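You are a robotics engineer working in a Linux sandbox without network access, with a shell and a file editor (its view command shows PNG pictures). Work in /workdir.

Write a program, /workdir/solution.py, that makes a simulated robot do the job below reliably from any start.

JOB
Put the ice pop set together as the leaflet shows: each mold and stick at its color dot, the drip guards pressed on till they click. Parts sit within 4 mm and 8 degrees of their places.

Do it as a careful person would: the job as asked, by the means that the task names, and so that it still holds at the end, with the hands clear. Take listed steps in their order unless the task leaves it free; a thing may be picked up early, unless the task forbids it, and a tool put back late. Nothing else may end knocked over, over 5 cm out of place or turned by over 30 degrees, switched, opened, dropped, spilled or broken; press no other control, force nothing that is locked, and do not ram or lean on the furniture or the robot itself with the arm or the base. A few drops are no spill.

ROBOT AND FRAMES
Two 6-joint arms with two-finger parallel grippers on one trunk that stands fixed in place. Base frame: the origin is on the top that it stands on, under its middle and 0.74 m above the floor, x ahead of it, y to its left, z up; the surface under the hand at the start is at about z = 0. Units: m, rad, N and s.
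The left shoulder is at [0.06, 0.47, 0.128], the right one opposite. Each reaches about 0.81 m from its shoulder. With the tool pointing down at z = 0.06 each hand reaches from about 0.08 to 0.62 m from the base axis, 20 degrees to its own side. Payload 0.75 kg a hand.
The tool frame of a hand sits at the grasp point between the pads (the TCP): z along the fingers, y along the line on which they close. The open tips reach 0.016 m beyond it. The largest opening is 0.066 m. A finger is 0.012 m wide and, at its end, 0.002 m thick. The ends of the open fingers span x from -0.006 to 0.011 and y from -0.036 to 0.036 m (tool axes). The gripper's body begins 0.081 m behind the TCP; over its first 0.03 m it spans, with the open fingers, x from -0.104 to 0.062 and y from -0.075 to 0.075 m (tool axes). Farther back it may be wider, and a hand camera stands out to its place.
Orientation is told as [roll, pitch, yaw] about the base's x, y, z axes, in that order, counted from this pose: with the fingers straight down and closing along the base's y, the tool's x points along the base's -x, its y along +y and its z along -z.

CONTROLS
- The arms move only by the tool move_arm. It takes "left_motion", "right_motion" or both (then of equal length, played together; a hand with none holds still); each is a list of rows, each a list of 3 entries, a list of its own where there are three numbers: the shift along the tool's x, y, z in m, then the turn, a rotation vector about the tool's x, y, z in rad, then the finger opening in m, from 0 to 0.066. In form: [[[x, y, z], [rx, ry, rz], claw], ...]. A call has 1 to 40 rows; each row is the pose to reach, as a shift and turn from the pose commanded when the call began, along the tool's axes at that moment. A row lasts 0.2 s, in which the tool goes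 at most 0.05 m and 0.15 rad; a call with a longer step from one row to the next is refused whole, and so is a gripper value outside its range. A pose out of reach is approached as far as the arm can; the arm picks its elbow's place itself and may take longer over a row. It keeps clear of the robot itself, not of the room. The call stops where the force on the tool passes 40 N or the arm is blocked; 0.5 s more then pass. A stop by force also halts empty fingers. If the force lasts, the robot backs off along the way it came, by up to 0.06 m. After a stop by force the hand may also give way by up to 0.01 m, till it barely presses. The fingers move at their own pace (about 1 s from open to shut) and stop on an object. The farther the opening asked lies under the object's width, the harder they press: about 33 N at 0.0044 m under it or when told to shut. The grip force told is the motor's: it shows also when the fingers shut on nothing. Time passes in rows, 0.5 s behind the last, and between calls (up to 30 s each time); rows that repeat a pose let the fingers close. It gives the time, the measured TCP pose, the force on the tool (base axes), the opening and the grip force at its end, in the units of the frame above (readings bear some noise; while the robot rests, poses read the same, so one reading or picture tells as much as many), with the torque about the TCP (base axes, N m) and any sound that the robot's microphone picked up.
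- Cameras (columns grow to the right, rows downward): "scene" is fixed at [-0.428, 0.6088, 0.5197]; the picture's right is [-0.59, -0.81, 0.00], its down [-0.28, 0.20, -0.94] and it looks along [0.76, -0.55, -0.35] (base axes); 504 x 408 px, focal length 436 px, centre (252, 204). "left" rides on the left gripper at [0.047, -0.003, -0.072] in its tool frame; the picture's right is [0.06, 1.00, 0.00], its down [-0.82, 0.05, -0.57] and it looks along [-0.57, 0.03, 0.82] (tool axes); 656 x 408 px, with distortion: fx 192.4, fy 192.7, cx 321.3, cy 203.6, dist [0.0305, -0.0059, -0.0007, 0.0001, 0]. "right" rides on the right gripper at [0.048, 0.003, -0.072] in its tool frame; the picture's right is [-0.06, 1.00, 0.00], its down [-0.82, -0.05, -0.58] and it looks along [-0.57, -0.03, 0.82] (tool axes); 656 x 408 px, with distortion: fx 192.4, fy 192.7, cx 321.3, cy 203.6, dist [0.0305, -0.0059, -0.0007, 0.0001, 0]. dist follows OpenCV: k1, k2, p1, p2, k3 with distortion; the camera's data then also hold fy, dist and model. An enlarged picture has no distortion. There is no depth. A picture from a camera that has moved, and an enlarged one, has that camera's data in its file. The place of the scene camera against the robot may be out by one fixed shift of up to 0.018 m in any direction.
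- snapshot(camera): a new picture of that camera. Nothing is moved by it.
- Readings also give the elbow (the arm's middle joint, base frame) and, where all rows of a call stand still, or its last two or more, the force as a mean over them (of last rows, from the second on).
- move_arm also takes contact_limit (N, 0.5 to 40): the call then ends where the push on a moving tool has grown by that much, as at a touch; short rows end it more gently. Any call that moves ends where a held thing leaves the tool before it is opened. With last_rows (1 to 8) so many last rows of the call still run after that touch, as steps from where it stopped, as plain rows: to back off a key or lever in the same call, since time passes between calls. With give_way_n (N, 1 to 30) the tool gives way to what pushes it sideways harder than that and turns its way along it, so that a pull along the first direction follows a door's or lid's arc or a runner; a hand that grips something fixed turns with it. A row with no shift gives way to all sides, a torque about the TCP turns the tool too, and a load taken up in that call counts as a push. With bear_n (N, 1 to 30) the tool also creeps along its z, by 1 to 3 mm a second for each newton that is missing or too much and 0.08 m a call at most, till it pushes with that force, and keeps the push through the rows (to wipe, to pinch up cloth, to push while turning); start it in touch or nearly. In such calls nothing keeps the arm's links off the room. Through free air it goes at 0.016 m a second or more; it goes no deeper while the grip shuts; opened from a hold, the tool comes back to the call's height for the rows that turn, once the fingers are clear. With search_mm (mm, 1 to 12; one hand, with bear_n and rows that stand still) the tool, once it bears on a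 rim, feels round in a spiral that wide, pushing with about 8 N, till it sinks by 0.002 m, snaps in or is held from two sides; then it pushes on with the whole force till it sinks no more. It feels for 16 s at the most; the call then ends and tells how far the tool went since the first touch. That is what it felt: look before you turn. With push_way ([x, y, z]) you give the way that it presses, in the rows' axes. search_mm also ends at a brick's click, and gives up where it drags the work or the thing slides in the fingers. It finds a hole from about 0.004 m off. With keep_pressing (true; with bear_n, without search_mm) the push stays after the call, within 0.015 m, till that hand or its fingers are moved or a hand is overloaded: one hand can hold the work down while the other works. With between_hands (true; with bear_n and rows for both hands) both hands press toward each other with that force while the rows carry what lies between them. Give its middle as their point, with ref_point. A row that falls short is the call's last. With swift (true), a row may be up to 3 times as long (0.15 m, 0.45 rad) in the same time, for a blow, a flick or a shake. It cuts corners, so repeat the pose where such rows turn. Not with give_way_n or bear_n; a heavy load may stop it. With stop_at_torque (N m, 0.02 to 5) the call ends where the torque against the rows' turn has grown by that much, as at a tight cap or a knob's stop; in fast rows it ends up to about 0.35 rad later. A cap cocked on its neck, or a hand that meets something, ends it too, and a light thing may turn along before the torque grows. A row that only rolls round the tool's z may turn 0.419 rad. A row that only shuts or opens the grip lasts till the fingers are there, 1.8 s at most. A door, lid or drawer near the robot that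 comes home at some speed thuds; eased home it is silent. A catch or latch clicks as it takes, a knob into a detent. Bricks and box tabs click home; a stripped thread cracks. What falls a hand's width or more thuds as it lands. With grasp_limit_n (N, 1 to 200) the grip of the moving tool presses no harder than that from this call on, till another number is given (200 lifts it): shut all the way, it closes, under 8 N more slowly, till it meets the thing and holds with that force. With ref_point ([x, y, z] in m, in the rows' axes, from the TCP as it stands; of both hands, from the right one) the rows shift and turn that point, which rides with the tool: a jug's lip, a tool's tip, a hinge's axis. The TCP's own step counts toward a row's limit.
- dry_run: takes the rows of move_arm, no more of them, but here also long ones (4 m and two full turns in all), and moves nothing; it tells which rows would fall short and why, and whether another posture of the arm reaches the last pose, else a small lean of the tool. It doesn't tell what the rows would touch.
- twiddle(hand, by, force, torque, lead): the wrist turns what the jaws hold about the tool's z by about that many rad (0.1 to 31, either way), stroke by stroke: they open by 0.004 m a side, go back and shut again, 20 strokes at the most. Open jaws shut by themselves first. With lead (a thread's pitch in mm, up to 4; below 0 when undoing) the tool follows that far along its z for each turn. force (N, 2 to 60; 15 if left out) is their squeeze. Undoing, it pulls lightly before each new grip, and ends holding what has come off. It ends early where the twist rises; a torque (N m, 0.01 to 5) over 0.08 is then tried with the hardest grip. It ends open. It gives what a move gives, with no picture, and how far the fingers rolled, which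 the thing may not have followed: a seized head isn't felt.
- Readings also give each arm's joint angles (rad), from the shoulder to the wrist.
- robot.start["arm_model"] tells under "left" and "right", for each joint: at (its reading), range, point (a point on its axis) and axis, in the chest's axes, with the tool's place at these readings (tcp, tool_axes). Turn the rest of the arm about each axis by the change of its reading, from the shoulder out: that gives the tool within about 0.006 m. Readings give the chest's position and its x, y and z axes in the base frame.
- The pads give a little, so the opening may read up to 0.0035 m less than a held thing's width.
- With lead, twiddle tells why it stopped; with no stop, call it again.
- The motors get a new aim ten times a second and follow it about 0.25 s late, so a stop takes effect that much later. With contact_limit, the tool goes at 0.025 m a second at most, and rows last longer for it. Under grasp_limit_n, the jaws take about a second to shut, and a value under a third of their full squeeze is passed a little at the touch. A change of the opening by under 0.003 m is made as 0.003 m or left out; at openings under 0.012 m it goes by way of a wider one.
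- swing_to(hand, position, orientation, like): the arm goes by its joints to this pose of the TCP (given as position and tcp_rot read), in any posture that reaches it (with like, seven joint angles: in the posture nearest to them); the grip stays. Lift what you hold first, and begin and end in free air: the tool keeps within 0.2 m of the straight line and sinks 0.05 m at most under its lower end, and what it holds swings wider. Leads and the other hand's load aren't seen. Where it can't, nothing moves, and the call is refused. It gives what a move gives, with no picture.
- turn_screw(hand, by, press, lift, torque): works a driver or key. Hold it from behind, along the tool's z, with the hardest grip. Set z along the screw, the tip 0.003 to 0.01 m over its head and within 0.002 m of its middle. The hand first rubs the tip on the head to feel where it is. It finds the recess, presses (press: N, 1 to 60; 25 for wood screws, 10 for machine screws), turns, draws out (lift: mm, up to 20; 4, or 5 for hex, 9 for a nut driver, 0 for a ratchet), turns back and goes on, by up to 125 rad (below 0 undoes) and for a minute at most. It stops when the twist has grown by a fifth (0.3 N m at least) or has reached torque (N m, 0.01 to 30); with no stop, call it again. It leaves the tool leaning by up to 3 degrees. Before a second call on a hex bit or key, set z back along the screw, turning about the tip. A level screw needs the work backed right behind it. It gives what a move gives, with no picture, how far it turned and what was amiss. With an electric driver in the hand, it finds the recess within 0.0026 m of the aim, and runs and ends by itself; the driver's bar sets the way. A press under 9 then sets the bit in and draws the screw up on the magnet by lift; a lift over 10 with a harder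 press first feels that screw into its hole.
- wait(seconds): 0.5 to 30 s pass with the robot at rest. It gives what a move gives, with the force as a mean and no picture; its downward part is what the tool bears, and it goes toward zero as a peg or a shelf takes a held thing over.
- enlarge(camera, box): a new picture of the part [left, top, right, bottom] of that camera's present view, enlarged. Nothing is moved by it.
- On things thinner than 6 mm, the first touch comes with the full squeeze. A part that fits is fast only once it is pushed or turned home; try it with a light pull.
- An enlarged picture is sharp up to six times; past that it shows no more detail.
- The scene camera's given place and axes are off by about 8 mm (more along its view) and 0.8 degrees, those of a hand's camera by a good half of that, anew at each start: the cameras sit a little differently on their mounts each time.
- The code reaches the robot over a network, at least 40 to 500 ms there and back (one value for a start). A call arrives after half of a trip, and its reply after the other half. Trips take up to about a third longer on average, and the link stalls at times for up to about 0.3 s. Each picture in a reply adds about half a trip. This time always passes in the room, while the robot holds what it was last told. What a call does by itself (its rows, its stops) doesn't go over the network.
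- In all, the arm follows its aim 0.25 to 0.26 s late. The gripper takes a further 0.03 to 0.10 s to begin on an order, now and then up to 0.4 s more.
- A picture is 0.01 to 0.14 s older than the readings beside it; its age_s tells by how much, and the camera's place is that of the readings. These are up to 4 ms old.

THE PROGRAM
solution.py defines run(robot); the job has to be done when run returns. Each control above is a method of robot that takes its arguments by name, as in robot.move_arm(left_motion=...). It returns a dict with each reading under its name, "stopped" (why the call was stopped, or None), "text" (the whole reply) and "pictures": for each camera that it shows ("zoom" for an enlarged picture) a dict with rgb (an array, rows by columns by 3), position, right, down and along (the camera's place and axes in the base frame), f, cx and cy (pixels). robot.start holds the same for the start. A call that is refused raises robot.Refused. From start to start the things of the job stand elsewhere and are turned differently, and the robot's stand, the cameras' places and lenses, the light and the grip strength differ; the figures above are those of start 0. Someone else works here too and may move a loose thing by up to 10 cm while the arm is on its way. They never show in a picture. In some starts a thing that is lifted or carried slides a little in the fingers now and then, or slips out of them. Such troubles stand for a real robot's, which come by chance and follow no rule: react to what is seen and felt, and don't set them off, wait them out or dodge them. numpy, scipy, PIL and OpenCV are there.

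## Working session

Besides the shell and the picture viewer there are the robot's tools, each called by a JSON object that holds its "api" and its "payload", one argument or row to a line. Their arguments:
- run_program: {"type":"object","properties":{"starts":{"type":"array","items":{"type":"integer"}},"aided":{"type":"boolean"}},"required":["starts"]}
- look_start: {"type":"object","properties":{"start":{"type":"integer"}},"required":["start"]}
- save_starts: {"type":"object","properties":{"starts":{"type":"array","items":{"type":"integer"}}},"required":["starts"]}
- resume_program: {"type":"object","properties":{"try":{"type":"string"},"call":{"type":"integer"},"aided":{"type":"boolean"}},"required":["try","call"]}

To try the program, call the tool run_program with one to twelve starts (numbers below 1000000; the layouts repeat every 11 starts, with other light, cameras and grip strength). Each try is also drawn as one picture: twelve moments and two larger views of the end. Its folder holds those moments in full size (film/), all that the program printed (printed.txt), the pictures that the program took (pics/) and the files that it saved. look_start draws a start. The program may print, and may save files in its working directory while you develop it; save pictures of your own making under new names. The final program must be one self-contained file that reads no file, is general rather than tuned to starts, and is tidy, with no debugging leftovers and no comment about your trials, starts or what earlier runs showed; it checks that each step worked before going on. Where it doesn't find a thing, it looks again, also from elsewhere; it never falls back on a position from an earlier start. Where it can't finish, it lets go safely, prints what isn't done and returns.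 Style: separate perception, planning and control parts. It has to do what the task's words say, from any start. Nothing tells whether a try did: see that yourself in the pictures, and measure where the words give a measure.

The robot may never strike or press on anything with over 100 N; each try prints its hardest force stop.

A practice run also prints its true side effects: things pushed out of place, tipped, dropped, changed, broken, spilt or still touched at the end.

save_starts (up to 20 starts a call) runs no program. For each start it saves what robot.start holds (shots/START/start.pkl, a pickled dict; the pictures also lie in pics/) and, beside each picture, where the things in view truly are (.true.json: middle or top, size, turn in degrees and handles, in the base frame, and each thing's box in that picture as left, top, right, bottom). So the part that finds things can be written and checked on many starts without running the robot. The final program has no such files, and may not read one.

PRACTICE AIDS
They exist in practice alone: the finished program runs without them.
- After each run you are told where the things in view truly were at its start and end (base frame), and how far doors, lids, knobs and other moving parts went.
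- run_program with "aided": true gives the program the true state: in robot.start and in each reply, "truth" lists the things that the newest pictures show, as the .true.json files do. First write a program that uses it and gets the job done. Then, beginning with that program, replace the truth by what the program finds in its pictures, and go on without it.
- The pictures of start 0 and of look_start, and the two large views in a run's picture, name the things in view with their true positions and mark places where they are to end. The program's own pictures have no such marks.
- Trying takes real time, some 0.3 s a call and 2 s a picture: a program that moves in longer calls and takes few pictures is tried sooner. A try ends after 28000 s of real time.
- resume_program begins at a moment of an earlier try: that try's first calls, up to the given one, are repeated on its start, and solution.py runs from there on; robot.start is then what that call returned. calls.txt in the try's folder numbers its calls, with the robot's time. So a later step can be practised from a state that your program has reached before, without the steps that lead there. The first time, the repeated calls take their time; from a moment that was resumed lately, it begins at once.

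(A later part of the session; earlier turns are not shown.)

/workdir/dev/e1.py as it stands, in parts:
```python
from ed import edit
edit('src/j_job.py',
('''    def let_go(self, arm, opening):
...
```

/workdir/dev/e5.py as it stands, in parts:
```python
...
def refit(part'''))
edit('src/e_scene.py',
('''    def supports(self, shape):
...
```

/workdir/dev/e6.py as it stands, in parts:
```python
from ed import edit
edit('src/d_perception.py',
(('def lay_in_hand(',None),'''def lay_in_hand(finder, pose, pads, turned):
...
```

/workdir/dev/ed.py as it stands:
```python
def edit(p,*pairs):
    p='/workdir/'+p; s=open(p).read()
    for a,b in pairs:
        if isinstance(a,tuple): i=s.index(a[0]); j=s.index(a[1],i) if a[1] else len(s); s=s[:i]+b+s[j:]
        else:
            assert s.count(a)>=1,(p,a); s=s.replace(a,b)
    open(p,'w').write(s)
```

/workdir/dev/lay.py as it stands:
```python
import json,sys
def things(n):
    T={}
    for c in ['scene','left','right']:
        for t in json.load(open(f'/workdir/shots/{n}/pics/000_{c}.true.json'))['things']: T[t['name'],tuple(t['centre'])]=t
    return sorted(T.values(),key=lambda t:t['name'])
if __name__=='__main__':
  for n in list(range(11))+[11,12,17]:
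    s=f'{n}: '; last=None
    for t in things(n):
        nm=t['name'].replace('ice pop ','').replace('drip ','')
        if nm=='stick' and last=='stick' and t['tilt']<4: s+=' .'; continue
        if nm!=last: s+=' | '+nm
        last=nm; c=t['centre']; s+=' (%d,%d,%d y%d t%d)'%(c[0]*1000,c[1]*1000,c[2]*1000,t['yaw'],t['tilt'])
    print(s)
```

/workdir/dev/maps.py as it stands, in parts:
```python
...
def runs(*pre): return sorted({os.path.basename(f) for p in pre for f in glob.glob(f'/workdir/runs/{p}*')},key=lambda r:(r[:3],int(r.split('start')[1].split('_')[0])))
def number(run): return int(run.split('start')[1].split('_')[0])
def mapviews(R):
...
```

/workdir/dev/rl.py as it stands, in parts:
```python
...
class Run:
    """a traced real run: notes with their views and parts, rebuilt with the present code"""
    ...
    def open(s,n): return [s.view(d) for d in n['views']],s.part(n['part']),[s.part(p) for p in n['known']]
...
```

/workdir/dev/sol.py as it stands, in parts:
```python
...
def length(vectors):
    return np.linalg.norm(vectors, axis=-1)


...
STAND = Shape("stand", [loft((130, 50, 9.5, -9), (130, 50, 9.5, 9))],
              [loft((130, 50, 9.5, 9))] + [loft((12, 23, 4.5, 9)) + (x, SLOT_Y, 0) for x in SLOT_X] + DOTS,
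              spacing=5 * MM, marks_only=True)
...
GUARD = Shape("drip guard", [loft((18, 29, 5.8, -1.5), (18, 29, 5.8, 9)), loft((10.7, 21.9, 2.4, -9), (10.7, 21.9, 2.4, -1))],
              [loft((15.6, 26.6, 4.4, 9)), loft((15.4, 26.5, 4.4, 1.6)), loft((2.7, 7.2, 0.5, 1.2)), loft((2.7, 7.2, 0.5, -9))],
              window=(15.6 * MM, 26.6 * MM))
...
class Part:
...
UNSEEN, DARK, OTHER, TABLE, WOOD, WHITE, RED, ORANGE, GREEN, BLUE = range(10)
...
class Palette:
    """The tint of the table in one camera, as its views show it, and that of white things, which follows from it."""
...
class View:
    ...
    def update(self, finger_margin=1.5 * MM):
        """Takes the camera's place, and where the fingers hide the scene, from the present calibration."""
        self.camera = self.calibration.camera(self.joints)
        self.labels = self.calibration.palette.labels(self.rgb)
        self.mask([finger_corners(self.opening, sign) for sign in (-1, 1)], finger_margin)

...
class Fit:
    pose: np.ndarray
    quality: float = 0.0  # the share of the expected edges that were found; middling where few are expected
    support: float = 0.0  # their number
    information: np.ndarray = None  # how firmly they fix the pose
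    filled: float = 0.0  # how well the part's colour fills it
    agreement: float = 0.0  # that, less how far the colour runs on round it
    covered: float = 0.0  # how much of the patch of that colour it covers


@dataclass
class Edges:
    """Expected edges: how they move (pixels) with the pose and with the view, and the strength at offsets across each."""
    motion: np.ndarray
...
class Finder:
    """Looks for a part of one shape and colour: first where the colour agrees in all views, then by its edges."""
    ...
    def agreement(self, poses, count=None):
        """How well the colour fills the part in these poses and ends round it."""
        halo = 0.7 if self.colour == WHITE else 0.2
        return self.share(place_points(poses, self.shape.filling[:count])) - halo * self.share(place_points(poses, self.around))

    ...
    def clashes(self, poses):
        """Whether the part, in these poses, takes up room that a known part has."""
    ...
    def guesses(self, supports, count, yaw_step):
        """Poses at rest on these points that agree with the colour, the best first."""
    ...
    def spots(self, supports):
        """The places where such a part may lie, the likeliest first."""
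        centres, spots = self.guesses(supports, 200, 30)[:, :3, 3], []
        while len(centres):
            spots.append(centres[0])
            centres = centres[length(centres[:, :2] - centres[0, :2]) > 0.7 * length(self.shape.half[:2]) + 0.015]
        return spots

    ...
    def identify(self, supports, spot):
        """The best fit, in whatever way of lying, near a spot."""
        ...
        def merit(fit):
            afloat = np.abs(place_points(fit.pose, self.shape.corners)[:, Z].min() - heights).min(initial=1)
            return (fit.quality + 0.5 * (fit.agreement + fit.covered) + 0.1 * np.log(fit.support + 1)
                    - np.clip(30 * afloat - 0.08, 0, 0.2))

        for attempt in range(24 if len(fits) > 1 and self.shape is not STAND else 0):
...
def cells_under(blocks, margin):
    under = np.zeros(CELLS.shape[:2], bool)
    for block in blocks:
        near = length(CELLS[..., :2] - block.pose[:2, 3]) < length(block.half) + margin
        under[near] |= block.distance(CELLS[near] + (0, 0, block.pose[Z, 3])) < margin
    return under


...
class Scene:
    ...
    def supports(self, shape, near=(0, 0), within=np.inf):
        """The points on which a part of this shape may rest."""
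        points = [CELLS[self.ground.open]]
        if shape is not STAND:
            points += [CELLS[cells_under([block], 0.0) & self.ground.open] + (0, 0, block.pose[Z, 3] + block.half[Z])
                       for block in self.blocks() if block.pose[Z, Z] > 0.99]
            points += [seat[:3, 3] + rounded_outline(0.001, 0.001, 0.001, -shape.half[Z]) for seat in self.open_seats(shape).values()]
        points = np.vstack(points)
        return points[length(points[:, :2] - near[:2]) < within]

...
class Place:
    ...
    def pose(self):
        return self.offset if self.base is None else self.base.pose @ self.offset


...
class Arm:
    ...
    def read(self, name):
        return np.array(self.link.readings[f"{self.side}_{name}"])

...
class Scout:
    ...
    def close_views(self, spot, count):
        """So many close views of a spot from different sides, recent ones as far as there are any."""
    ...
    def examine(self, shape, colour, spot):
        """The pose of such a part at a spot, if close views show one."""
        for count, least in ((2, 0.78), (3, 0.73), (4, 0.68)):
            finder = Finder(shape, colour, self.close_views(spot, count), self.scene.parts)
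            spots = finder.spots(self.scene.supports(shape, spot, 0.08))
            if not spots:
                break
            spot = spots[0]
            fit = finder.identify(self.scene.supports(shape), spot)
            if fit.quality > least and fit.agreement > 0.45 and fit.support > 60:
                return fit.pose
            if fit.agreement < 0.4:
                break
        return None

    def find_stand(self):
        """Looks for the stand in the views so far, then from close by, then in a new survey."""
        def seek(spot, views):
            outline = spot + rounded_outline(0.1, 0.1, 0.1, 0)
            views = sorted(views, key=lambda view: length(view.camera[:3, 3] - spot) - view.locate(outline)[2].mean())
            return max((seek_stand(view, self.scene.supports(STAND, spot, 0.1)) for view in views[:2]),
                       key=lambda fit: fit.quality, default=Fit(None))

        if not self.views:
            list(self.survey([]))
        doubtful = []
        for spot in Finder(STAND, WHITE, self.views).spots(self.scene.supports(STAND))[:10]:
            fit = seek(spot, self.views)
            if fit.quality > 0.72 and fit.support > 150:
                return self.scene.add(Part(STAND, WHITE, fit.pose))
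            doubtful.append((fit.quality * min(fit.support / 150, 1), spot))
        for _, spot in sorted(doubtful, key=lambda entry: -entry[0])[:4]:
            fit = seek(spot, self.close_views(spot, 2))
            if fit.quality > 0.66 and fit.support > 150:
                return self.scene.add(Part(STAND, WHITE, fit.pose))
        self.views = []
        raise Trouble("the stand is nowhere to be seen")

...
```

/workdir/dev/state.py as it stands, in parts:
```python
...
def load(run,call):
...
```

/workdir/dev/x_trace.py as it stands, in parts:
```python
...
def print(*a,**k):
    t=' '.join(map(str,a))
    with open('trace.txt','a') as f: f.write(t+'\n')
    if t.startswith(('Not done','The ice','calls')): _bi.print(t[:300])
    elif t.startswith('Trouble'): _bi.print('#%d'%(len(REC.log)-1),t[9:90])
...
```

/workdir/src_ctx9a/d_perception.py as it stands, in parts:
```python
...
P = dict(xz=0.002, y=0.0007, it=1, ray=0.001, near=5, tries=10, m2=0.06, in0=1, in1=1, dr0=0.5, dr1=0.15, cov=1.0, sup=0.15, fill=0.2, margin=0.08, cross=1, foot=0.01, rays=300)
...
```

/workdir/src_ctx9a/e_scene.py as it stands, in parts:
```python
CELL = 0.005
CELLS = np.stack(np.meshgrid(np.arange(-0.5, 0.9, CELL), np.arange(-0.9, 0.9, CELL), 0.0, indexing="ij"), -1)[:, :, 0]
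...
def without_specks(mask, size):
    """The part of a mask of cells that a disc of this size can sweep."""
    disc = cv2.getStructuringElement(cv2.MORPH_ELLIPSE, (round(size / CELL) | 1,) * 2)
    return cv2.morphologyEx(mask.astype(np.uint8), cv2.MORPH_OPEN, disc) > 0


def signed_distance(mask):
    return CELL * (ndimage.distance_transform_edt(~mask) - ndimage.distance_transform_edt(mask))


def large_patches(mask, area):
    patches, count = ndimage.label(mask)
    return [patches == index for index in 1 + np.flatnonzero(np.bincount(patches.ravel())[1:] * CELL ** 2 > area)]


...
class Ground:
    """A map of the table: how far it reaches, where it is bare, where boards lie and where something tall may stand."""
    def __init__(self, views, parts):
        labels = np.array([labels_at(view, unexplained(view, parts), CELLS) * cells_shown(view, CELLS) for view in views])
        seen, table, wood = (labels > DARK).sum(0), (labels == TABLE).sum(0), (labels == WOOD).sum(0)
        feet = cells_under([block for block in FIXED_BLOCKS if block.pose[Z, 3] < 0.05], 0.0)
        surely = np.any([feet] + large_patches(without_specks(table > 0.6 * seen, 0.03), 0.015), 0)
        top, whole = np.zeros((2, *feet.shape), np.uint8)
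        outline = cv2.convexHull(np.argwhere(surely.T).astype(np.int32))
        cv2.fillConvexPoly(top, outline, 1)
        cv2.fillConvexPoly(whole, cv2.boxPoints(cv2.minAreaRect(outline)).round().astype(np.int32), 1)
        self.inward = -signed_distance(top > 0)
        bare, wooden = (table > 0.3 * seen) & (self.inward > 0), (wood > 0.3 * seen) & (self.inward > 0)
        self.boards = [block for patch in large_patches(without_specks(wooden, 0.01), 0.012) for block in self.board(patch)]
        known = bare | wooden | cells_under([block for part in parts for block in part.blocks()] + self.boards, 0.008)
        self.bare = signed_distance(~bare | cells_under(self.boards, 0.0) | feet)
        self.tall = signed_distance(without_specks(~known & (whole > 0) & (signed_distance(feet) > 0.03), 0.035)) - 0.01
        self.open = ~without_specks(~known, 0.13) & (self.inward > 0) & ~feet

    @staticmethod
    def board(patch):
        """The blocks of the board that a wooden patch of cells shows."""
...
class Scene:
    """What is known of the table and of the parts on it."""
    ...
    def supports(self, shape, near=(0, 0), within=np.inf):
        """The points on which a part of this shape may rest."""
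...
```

```bash
cd /workdir/dev; export OMP_NUM_THREADS=1 OPENBLAS_NUM_THREADS=1; sed -n 70,110p rl.py; cat > t81.py <<'EOF'
"""guard supports: are true guards inside, how much junk is left"""
from maps import *
for run in runs(*sys.argv[1:]):
    R=rl.Run(run); cal,V=mapviews(R)
    n=[n for n in R.notes if n['kind']=='refit' and n['part'][0]!='stand']
    if not n: continue
    _,p,k=R.open(n[0]); st=[n for n in R.notes if n['kind']=='refit' and n['part'][0]=='stand']
    if not st: continue
    parts=[p]+list(k)
    if not any(x.shape is STAND for x in parts): parts.append(Part(STAND,WHITE,st[0]['pose']))
    for c in cal.values(): c.palette=Palette([v for v in V if v.calibration is c])
    for v in V: v.update()
    others=[x for x in parts if x.shape is not GUARD]
    sc=Scene(); sc.parts=others; sc.first_seen=others; sc.ground=g=Ground(V,others)
    G=np.array([t['centre'] for t in things(number(run)%11) if t['name']=='drip guard'])
    idx=((G[:,:2]-CELLS[0,0,:2])/CELL+.5).astype(int)
    res=[]
    for name in ('open','roomy'):
        m=getattr(g,name); keep=g.open; g.open=m; sp=np.array(Finder(GUARD,WHITE,V,others).spots(sc.supports(GUARD))).reshape(-1,3); g.open=keep
        d=length(sp[:,None,:2]-G[:,:2]).min(1)
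        res.append('%s in %d margin %3.0f: %s'%(name,m[idx[:,0],idx[:,1]].sum(),-1000*signed_distance(m)[idx[:,0],idx[:,1]].max(),''.join('G' if x<.03 else '.' for x in d)))
    print(run[4:].ljust(8),' | '.join(res),flush=True)
EOF
python - <<'EOF'
from ed import edit
edit('src/e_scene.py',('''        self.open = ~without_specks(~known, 0.13) & (self.inward > 0) & ~feet
''','''        self.open = ~without_specks(~known, 0.13) & (self.inward > 0) & ~feet
        bulky = np.any([feet] + large_patches(without_specks(~known & (self.inward > 0), 0.05), 0.03), 0)
        self.roomy = self.open & (signed_distance(bulky) > 0.01) & (self.inward > 0.025)
'''))
EOF
cd ..; python build.py; cd dev; timeout 550 python t81.py 023
```

```text
    def view(s,d):
        pal=S.Palette(); pal.table,pal.white=d['table'],d['white']
        v=S.View(picture(s.run,s.L,d['call']),S.Calibration(d['side'],s.mount[d['side']],pal,d['errors']),d['joints'],d['opening']); v.call=d['call']; return v
    def part(s,p): return S.Part({x.name:x for x in (S.STAND,S.MOLD,S.GUARD,S.STICK)}[p[0]],*p[1:])
    def open(s,n): return [s.view(d) for d in n['views']],s.part(n['part']),[s.part(p) for p in n['known']]
    def at(s,call,kind=None,name=None): return [n for n in s.notes if n['call']==call and kind in(None,n['kind']) and name in(None,n['part'][0])]
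    def truth(s,call,name): return [t for t in s.L[call][2].get('truth') or [] if name in t['name']]
2279 lines
start6   open in 4 margin 178: GGGG................................................................... | roomy in 4 margin 169: GGGG..........................................
start7   open in 4 margin  58: GGGG......................................................... | roomy in 4 margin  50: GGGG...........................
start8   open in 4 margin  55: GGGG................................................................ | roomy in 4 margin  45: GGGG..............................
start9   open in 4 margin  75: GGGG....................................................................... | roomy in 4 margin  65: GGGG........................
start10  open in 4 margin  35: GGGG............................................................ | roomy in 4 margin  25: GGGG.........................
start11  open in 4 margin  35: GGG.G........................................................G.... | roomy in 4 margin  25: GGG.G.............................
start12  open in 4 margin  50: GGGG.......................................................... | roomy in 4 margin  40: GGGG................................
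start13  open in 4 margin  65: GGGG............................................................ | roomy in 4 margin  55: GGGG.........................
start14  open in 4 margin  56: GGGG..................................................... | roomy in 4 margin  47: GGG.G...............................
start15  open in 4 margin  80: GGGG............................................ | roomy in 4 margin  70: GGGG.......................
start16  open in 4 margin  30: GGGG.........................................G..................... | roomy in 4 margin  20: GGGG............................................
start18  open in 4 margin  58: GGGG............................................... | roomy in 4 margin  50: GGGG......................
```

```bash
cd /workdir/dev; export OMP_NUM_THREADS=1 OPENBLAS_NUM_THREADS=1; python - <<'EOF'
s=open('t81.py').read()
s=s[:s.index("    res=[]")]+'''    g.open=g.roomy; F=Finder(GUARD,WHITE,V,others); P=F.guesses(sc.supports(GUARD),200,30); a=F.agreement(P,16); sp=F.spots(sc.supports(GUARD)); out=[]
    for x in sp[:9]:
        i=np.argmin(length(P[:,:3,3]-x)); d=length(G[:,:2]-x[:2]).min(); out.append(('G%.2f'%a[i]) if d<.03 else '%.2f(%d,%d,%d)'%(a[i],*(x*1000)))
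    print(run[4:].ljust(8),' '.join(out),flush=True)
'''
open('t82.py','w').write(s)
EOF
timeout 550 python t82.py 023 022; ps aux | grep t71 | head -3
```

```text
start0   G0.82 G0.79 G0.75 G0.65 0.53(668,66,29) 0.51(667,-9,24) 0.50(-121,-269,17) 0.49(276,279,107) 0.47(-98,283,18)
start1   G0.84 G0.78 G0.78 G0.78 0.67(505,-266,12) 0.66(508,-449,9) 0.63(483,-354,29) 0.59(503,-391,29) 0.59(495,-498,17)
start2   G0.82 G0.79 G0.78 G0.65 0.62(290,-48,17) 0.57(487,-470,24) 0.54(-93,179,29) 0.52(301,253,18) 0.51(672,-124,24)
start3   G0.84 G0.83 G0.80 0.72(493,-203,29) 0.65(482,-380,24) G0.65 0.62(486,-445,17) 0.62(489,-307,18) 0.61(503,-249,9)
start4   G0.83 G0.83 G0.82 G0.79 0.69(487,-270,24) 0.67(497,-445,24) 0.60(473,-364,29) 0.59(483,-310,15) 0.59(495,-496,12)
start5   G0.92 G0.90 G0.87 G0.73 0.57(-110,156,12) 0.56(-121,230,9) 0.55(-111,116,15) 0.54(-116,-169,17) 0.51(221,188,18)
start6   G0.84 G0.83 G0.72 G0.70 0.69(426,-89,15) 0.68(386,-49,17) 0.65(613,-291,15) 0.65(541,-194,17) 0.64(476,-134,17)
start7   G0.87 G0.82 G0.75 G0.74 0.58(667,10,24) 0.55(468,-203,29) 0.53(662,-49,24) 0.53(662,60,24) 0.50(667,120,24)
start8   G0.86 G0.83 G0.83 G0.83 0.70(322,-75,18) 0.69(463,-248,29) 0.60(453,-453,18) 0.58(466,-290,17) 0.57(508,-253,15)
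start9   G0.85 G0.84 G0.81 G0.74 0.57(453,-279,29) 0.49(521,-218,29) 0.47(-106,-303,15) 0.47(683,64,29) 0.47(678,-50,29)
start10  G0.82 G0.75 G0.75 G0.74 0.63(483,-613,15) 0.51(-126,-319,17) 0.50(427,-225,24) 0.46(-103,-360,29) 0.45(20,54,20)
start11  G0.86 G0.82 G0.79 0.72(263,-143,17) G0.66 0.56(273,-101,24) 0.50(-121,-324,9) 0.50(214,196,115) 0.50(667,100,24)
start12  G0.79 G0.77 G0.77 G0.74 0.71(506,-250,17) 0.66(501,-435,17) 0.64(505,-508,15) 0.60(495,-333,9) 0.59(478,-279,29)
start13  G0.83 G0.80 G0.78 G0.74 0.59(293,271,23) 0.53(500,-566,12) 0.47(677,520,24) 0.46(676,305,29) 0.44(673,186,29)
start14  G0.87 G0.80 G0.78 0.69(500,-218,9) G0.67 0.63(482,-405,24) 0.58(468,-459,29) 0.58(482,-310,24) 0.56(-98,349,29)
start15  G0.88 G0.84 G0.80 G0.76 0.73(264,-134,20) 0.72(315,-120,20) 0.70(316,-163,15) 0.66(478,-268,29) 0.63(274,-174,20)
start16  G0.83 G0.81 G0.80 G0.79 0.74(300,-124,20) 0.67(491,-236,24) 0.61(453,-604,9) 0.58(-117,-279,24) 0.57(448,-399,29)
start18  G0.81 G0.78 G0.77 G0.76 0.53(473,-284,29) 0.49(667,120,24) 0.48(468,-374,29) 0.48(667,275,24) 0.47(667,215,24)
agent    11011  0.0  0.0   4320  2624 ?        S    07:45   0:00 grep t71
```

```bash
cd /workdir/dev; cat > t83.py <<'EOF'
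import pickle,numpy as np
rows=sum((pickle.load(open(f'out/t71_{i}.pkl','rb')) for i in (0,1)),[])
print(len(rows))
for name in ('mold','stick','drip guard'):
    R=[r for r in rows if r['name']==name]
    for r in R:
        d=r['d']; r['s']=r['q']+.5*(r['a']+r['c'])
        r['near']=d is not None and np.linalg.norm(d)<.014
        r['ok']=r['near'] and abs(r['dtilt'])<12 and (abs(r['dyaw'])<15 or 60<abs(r['dtilt']+0) or True)
    T=[r for r in R if r['ok']]; F=[r for r in R if not r['ok']]
    print(name,len(T),len(F),'true s pct',np.percentile([r['s'] for r in T],[0,2,5,25,50]).round(2),'q',np.percentile([r['q'] for r in T],[0,2,5,25,50]).round(2),'n min',min(r['n'] for r in T).round())
    f=lambda r:'%s #%d nv%d s%.2f q%.2f a%.2f c%.2f f%.2f n%.0f %s d%s dt%s dy%s'%(r['run'][4:],r['call'],r['nv'],r['s'],r['q'],r['a'],r['c'],r['f'],r['n'],'CLASH' if r['clash'] else '',None if r['d'] is None else (r['d']*1000).round(),None if r['d'] is None else round(r['dtilt']),None if r['d'] is None else round(r['dyaw']))
    print(' lowest true:'); [print('   ',f(r)) for r in sorted(T,key=lambda r:r['s'])[:7]]
    print(' highest false:'); [print('   ',f(r)) for r in sorted(F,key=lambda r:-r['s'])[:9]]
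    print(' true clash',sum(r['clash'] for r in T))
EOF
python t83.py
```

```text
350
mold 142 0 true s pct [1.49 1.58 1.59 1.67 1.74] q [0.71 0.72 0.75 0.82 0.88] n min 174.0
 lowest true:
    start6 #75 nv2 s1.49 q0.79 a0.53 c0.89 f0.66 n200  d[-3. -1.  0.] dt0 dy0
    start5 #70 nv2 s1.52 q0.79 a0.62 c0.84 f0.82 n216  d[-1. -1. -5.] dt1 dy-1
    start18 #80 nv2 s1.57 q0.81 a0.53 c1.00 f0.65 n230  d[-6.  0.  0.] dt1 dy0
    start14 #1184 nv3 s1.58 q0.71 a0.77 c0.97 f0.98 n248  d[-0. -0. -1.] dt3 dy1
    start2 #72 nv3 s1.58 q0.72 a0.72 c0.99 f0.85 n292  d[ 1. -0. -1.] dt1 dy-1
    start14 #1182 nv2 s1.59 q0.75 a0.70 c0.98 f0.98 n174  d[ 0. -1. -1.] dt4 dy1
    start4 #73 nv2 s1.59 q0.78 a0.66 c0.96 f0.86 n218  d[8. 0. 0.] dt1 dy-1
 highest false:
 true clash 0
stick 87 5 true s pct [1.5  1.53 1.54 1.67 1.73] q [0.63 0.71 0.73 0.84 0.9 ] n min 51.0
 lowest true:
    start16 #78 nv2 s1.50 q0.84 a0.43 c0.88 f0.96 n78 CLASH d[-0. -1. -1.] dt0 dy0
    start7 #89 nv3 s1.52 q0.63 a0.79 c1.00 f0.89 n119  d[0. 2. 1.] dt1 dy1
    start18 #91 nv2 s1.53 q0.71 a0.71 c0.92 f0.84 n87  d[ 2. -1. -3.] dt1 dy1
    start14 #83 nv2 s1.53 q0.84 a0.57 c0.80 f0.98 n80 CLASH d[ 1.  2. -2.] dt0 dy4
    start4 #82 nv2 s1.54 q0.74 a0.60 c1.00 f0.72 n54  d[ 4. -5. -5.] dt2 dy0
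    start14 #85 nv2 s1.54 q0.80 a0.50 c0.98 f0.62 n109  d[ 2.  3. -1.] dt0 dy3
    start14 #87 nv3 s1.54 q0.76 a0.56 c1.00 f0.65 n155  d[ 2.  3. -0.] dt1 dy3
 highest false:
    start10 #88 nv2 s1.62 q0.88 a0.47 c1.00 f0.69 n31  d[17. -3. -4.] dt16 dy-1
    start14 #78 nv3 s1.46 q0.76 a0.72 c0.67 f0.99 n58 CLASH d[-159.  386.  -13.] dt21 dy-80
    start14 #80 nv4 s1.41 q0.77 a0.66 c0.62 f0.85 n90 CLASH d[-158.  388.  -13.] dt17 dy74
    start3 #75 nv2 s1.33 q0.67 a0.33 c0.99 f0.64 n68  d[-137.  416.   55.] dt109 dy2
    start9 #80 nv3 s1.26 q0.74 a0.53 c0.52 f0.93 n63 CLASH d[-88. 371.  -6.] dt17 dy-83
 true clash 3
drip guard 113 3 true s pct [1.24 1.55 1.57 1.63 1.71] q [0.61 0.63 0.64 0.71 0.82] n min 135.0
 lowest true:
    start0 #313 nv2 s1.24 q0.63 a0.59 c0.63 f0.95 n135  d[10.  2.  5.] dt-4 dy90
    start3 #94 nv3 s1.55 q0.61 a0.89 c0.98 f0.98 n394  d[ 1. -0.  2.] dt0 dy0
    start14 #701 nv3 s1.55 q0.63 a0.89 c0.96 f0.97 n412  d[2. 1. 2.] dt1 dy1
    start3 #92 nv2 s1.55 q0.64 a0.86 c0.96 f0.98 n276  d[1. 2. 4.] dt1 dy0
    start14 #703 nv4 s1.57 q0.63 a0.90 c0.97 f0.97 n531  d[2. 1. 2.] dt0 dy1
    start14 #703 nv4 s1.57 q0.63 a0.90 c0.97 f0.97 n530  d[2. 1. 2.] dt0 dy1
    start3 #96 nv4 s1.57 q0.63 a0.91 c0.97 f0.97 n518  d[0. 0. 2.] dt1 dy0
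 highest false:
    start14 #890 nv2 s1.46 q0.68 a0.77 c0.79 f0.98 n251  d[-148.  403.  -84.] dt16 dy-62
    start14 #896 nv3 s1.36 q0.62 a0.85 c0.64 f0.96 n245  d[-170.  387.  -68.] dt127 dy21
    start14 #370 nv2 s1.07 q0.58 a0.66 c0.33 f0.87 n222  d[-317.  162.   12.] dt72 dy30
 true clash 0
```

```bash
cd /workdir/dev; export OMP_NUM_THREADS=1 OPENBLAS_NUM_THREADS=1; python - <<'EOF'
from ed import edit
edit('src/j_job.py',(('''        for count, least in ((2, 0.78)''','''    def find_stand'''),
'''        finder = fit = None
        for count, least in ((2, 1.6), (3, 1.54), (4, 1.47)):
            views = self.close_views(spot, count)
            if finder is None or views != finder.views:
                finder = Finder(shape, colour, views, self.scene.parts)
                spots = finder.spots(self.scene.supports(shape, spot, 0.08))
                if not spots:
                    break
                spot = spots[0]
                fit = finder.identify(self.scene.supports(shape), spot)
            if fit.score < 1.15 or fit.agreement < 0.35:
                break
            if fit.score > least and fit.quality > 0.6 and fit.support > 60 and not finder.clashes(fit.pose[None])[0]:
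                return fit.pose
        return None

'''))
edit('src/d_perception.py',('''    covered: float = 0.0  # how much of the patch of that colour it covers
''','''    covered: float = 0.0  # how much of the patch of that colour it covers

    @property
    def score(self):
        return self.quality + 0.5 * (self.agreement + self.covered)
'''),
('''            return (fit.quality + 0.5 * (fit.agreement + fit.covered) + 0.1 * np.log(fit.support + 1)
                    - np.clip(30 * afloat - 0.08, 0, 0.2))
''','''            return fit.score + 0.1 * np.log(fit.support + 1) - np.clip(30 * afloat - 0.08, 0, 0.2)
'''))
edit('src/e_scene.py',('''        self.roomy = self.open & (signed_distance(bulky) > 0.01) & (self.inward > 0.025)
''','''        self.roomy = self.open & (signed_distance(bulky) > 0.015) & (self.inward > 0.025)
'''),
('''        points = [CELLS[self.ground.open]]
        if shape is not STAND:
            points += [CELLS[cells_under([block], 0.0) & self.ground.open]''','''        points = [CELLS[self.ground.roomy if shape is GUARD else self.ground.open]]
        if shape is not STAND:
            points += [CELLS[cells_under([block], 0.0) & self.ground.open]'''))
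EOF
cd ..; python build.py; cd dev; python - <<'EOF'
import pickle,numpy as np,rl
from sol import *
for run,call in (('023_start16',78),('023_start14',83)):
    R=rl.Run(run)
    for n in R.at(call,'identify'):
        V,p,k=R.open(n)
        print(run,p.shape.name,p.colour,p.pose[:3,3].round(3),[(x.shape.name,x.colour,x.pose[:3,3].round(3),round(x.pose[2,2],2)) for x in k if length(x.pose[:3,3]-p.pose[:3,3])<.07])
EOF
cat all.sh; head -60 sim.py | cut -c1-220
```

```text
2285 lines
023_start16 stick 6 [ 0.36  -0.315  0.064] []
023_start16 stick 7 [ 0.365 -0.31   0.056] [('stick', 6, array([ 0.359, -0.312,  0.063]), np.float64(1.0))]
023_start14 stick 6 [ 0.355 -0.245  0.064] []
023_start14 stick 7 [ 0.36  -0.24   0.056] [('stick', 6, array([ 0.358, -0.244,  0.064]), np.float64(1.0))]
023_start14 stick 8 [ 0.35  -0.18   0.056] [('stick', 6, array([ 0.358, -0.244,  0.064]), np.float64(1.0)), ('stick', 7, array([ 0.358, -0.244,  0.064]), np.float64(1.0))]
#!/bin/bash
# all.sh tag "options" starts...
export OMP_NUM_THREADS=1 OPENBLAS_NUM_THREADS=1; tag=$1; opt=$2; shift; shift; mkdir -p out
printf '%s\n' "$@" | xargs -P 2 -I{} sh -c "timeout 900 python sim.py {} $opt > out/$tag{}.txt 2>&1"
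for n in "$@"; do echo "== $n"; grep -E "Trouble|RESULT|Not done|Error|SLIPS|MOVED" out/$tag$n.txt | sed 's/np.float64//g' | cut -c1-200 | uniq -c | tail -8; done
"""offline stand-in: kinematics with play, ray-cast pictures, collision reports. usage: sim.py start [key=value...]"""
import pickle, sys, time, numpy as np, cv2, sol as S
from sol import shift, turn, invert, X, Y, Z, MM, DEG, place_points, length
from lay import things
from scipy.spatial import ConvexHull
from scipy.spatial.transform import Rotation
np.set_printoptions(precision=3,suppress=True,linewidth=170)
class Refused(Exception): pass
RGB={S.WHITE:(215,215,212),S.RED:(190,35,35),S.ORANGE:(235,120,30),S.GREEN:(60,160,50),S.BLUE:(35,100,200),S.WOOD:(200,155,100),S.DARK:(22,22,22)}
def planes(c): return np.unique(ConvexHull(c).equations.round(6),axis=0)
def bcorners(b): return np.vstack([S.rounded_outline(b.half[0],b.half[1],max(b.radius,1e-4),z,3) for z in(-b.half[2],b.half[2])])
def inrect(p,hx,hy,r): 
    x,y=np.abs(p[:,0])-hx+r,np.abs(p[:,1])-hy+r; return np.hypot(np.maximum(x,0),np.maximum(y,0))<=r
class Sim:
    Refused=Refused
    def __init__(s,n,seed=0,move=0,slip=0,slide=0,jitter=0):
        s.rng=rng=np.random.default_rng(n+1000*seed); s.opt=dict(move=move,slip=slip,slide=slide)
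        st=pickle.load(open(f'/workdir/shots/{n%11}/start.pkl','rb')); s.r={k:v for k,v in st.items() if k!='pictures'}; s.start=st
        s.room=shift(-.115,-.18)@turn(Z,41*DEG) if n%11==6 else np.eye(4); T=things(n%11); s.parts=[]; s.fixed=[]; s.dots=[S.RED,S.ORANGE,S.GREEN,S.BLUE]
        if n%11==6: T.append(dict(name='mold board',centre=[-.02,.168,.012],yaw=-49,tilt=0))
        cols={k:list(rng.permutation(s.dots)) for k in('mold','stick')}
        for t in T:
            nm=t['name'].split()[-1]; c=np.array(t['centre']); P=shift(*c)@turn(Z,t['yaw']*DEG); F=shift(*c[:2])@turn(Z,t['yaw']*DEG)
            if nm=='stand':
                if jitter: P=shift(*rng.normal(0,.01,2))@P@turn(Z,rng.uniform(-.3,.3)+np.pi*rng.integers(2))
                s.stand=S.Part(S.STAND,S.WHITE,P); s.parts.append(s.stand)
            elif nm=='mold':
                O=[P@turn(X if 0.02<c[2]<.024 and t['tilt']==88 else Y,t['tilt']*DEG*g) for g in rng.permutation([-1,1])]
                if 60<t['tilt']<85: b=[np.array(u['centre']) for u in T if ('stand' if n%11==10 else 'mold board') in u['name']][0]; O.sort(key=lambda o:o[:2,2]@(c-b)[:2])
                s.parts.append(S.Part(S.MOLD,cols[nm].pop(),O[0]))
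            elif nm=='guard':
                b=[np.array(u['centre']) for u in T if 'stick board' in u['name']][0]
                s.parts.append(S.Part(S.GUARD,S.WHITE,max((P@turn(Y if t['tilt']>25 else X,t['tilt']*DEG*g) for g in (-1,1)),key=lambda o:o[:2,2]@(c-b)[:2])))
            elif nm=='stick': s.parts.append(S.Part(S.STICK,cols[nm].pop(),P)); s.fixed.append((S.Block(F@shift(z=.0215),(.013,.013,.0215)),S.WOOD))
            elif nm=='leaflet': s.leaflet=(F,np.array([(x,y,z) for x in(-.21,.21) for y,z in((-.0965,0),(.0965,0),(0,.265))]))
            elif t['name']=='mold board':
                s.fixed+=[(S.Block(F@shift(z=.004),(.085,.105,.004),.01),S.WOOD)]+[(S.Block(F@h,(.0175,.0285,.012)),S.WOOD) for h in S.MOLD_HOLDERS]
            else: s.fixed.append((S.Block(F@shift(z=.004),(.12,.1,.004),.01),S.WOOD))
        s.fixed+=[(b,S.DARK) for b in S.FIXED_BLOCKS]; s.solids=[(b.pose,bcorners(b),planes(bcorners(b)),c) for b,c in s.fixed]+[(*s.leaflet,planes(s.leaflet[1]),S.WHITE)]
        s.cmd={}; s.q={}; s.cal={}; s.open={}; s.held={}; s.slack={}
        for h in S.SIDES:
            s.cmd[h]=S.make_pose(Rotation.from_euler('xyz',s.r[h+'_tcp_rot']).as_matrix(),s.r[h+'_position'])@S.POINTING_DOWN
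            s.q[h]=np.array(s.r[h+'_joint angles'])[[0,1,3,4,5,6]]*S.JOINT_SIGNS[h]; s.slack[h]=s.q[h].copy(); s.open[h]=.066; s.held[h]=None
            s.cal[h]=S.Calibration(h,invert(s.cmd[h])@S.camera_pose(st['pictures'][h]),None,rng.normal(0,.8,18)*S.Calibration.SPREAD*np.r_[[1]*12,[.3]*6])
        s.clock=0; s.pics=0; s.calls=0; s.hits={}; s.clicked=set(); s.force={h:0 for h in S.SIDES}; s.moved=0; s.spent=0; s.last=[]
    def say(s,*a): print('   [sim %4.0f]'%s.clock,*a)
    def reply(s,**k):
        for h in S.SIDES:
            q=s.q[h]; T=S.tool_pose(h,q); s.r[h+'_joint angles']=list(np.insert(q*S.JOINT_SIGNS[h],2,0).round(3)); s.r[h+'_position']=list(T[:3,3].round(4)); s.r[h+'_tcp_rot']=list(Rotation.from_matrix((T@S.POINTING_DOWN
            s.r[h+'_opening']=s.open[h]; s.r[h+'_wrist_force']=[0,0,s.force[h]+4]
        s.calls+=1; s.clock+=.8; return {**s.r,'text':'','stopped':None,**k}
    def swing_to(s,hand,position,orientation,like):
        s.cmd[hand]=S.make_pose(Rotation.from_euler('xyz',orientation).as_matrix(),position)@S.POINTING_DOWN; s.drive(hand,s.cmd[hand]); return s.reply()
    def drive(s,h,T):
        c=S.solve_joints(h,T)
        if not np.all((c>np.array([-3.05,-1.81,.03,-3.05,-1.83,-3.05]))&(c<np.array([3.05,1.22,3.1,3.05,2.199,3.05]))): return False
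        if min(b.distance(place_points(T,S.HAND_HULL)).min() for b in S.KEEP_OUT[3:])<-.004: return False
        g=S.gravity_load(h,s.q[h]); half=1e-3*(np.array([2.4,8,6,1.7,2.2,3])+np.array([0,1.5,0,0,0,0])*np.abs(g)); c=c-1e-3*(np.array([0,-2,-3,0,1,0])+np.array([0,-3.6,0,-14,-2,0])*g)
        s.slack[h]=np.clip(s.slack[h],c-half,c+half); s.q[h]=s.slack[h]+s.rng.normal(0,2e-4,6); s.force[h]=0; return True
    def tool(s,h): return s.cal[h].tool(s.q[h])
```

```bash
cd /workdir/dev; time ./all.sh a "" 0 1 2 3 4 5 6 7
```

```text
Still running in the background as job /tmp/bash_jobs.1000/2b2bbd831675 (pid 11178).
```

```bash
cd /workdir/dev; for n in 0 1 2 3 4 5 6 7; do echo "== $n"; grep -E "Trouble|RESULT|Not done|Error" out/a$n.txt | cut -c1-220 | uniq -c | tail -6; done; ps aux | grep sim.py | head
```

```text
== 0
      1 Not done: no drip guard sits at the blue dot; no stick sits at the red dot; no stick sits at the orange dot; no stick sits at the green dot; no stick sits at the blue dot; no click was heard at the blue dot.
      1 RESULT good 7/12 clock 841 pics 94 calls 224 hits {'left load table': np.float64(-0.4)} real 112 s (sim 16)
== 1
      1 RESULT good 12/12 clock 1154 pics 125 calls 328 hits {'left load table': np.float64(-0.5), 'right load green mold': np.float64(-1.9), 'right load red mold': np.float64(-1.8)} real 133 s (sim 22)
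== 2
      1 RESULT good 12/12 clock 1098 pics 118 calls 302 hits {'right load table': np.float64(-1.5), 'right load blue mold': np.float64(-1.3)} real 123 s (sim 21)
== 3
      1 Trouble: the blue mold is not where it was.
      1 Not done: no mold sits at the blue dot; no drip guard sits at the orange dot; no drip guard sits at the blue dot; no drip guard sits at the red dot; no stick sits at the orange dot; no stick sits at the green dot; no sti
      1 RESULT good 1/12 clock 936 pics 122 calls 206 hits {'right load blue mold': np.float64(-1.8)} real 314 s (sim 18)
== 4
      1 RESULT good 12/12 clock 1114 pics 118 calls 314 hits {'left load table': np.float64(-0.4), 'left load stand': np.float64(-8.6), 'right load red mold': np.float64(-1.7)} real 114 s (sim 20)
== 5
      1 RESULT good 12/12 clock 1054 pics 113 calls 299 hits {'left load table': np.float64(-0.5), 'right load green mold': np.float64(-1.8)} real 121 s (sim 21)
== 6
      1 Not done: no mold sits at the orange dot; no drip guard sits at the red dot; no drip guard sits at the orange dot; no drip guard sits at the green dot; no drip guard sits at the blue dot; no stick sits at the red dot; no
      1 RESULT good 3/12 clock 512 pics 64 calls 115 hits {'left load table': np.float64(-0.4)} real 97 s (sim 10)
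== 7
agent    11183  0.0  0.0   3660  2408 ?        S    07:47   0:00 xargs -P 2 -I{} sh -c timeout 900 python sim.py {}  > out/a{}.txt 2>&1
agent    11215  0.0  0.1   5260  4188 ?        S    07:54   0:00 sh -c timeout 900 python sim.py 7  > out/a7.txt 2>&1
agent    11216  0.0  0.0   7696  3276 ?        S    07:54   0:00 timeout 900 python sim.py 7
agent    11267  0.0  0.0   4320  2632 ?        S    07:57   0:00 grep sim.py
```

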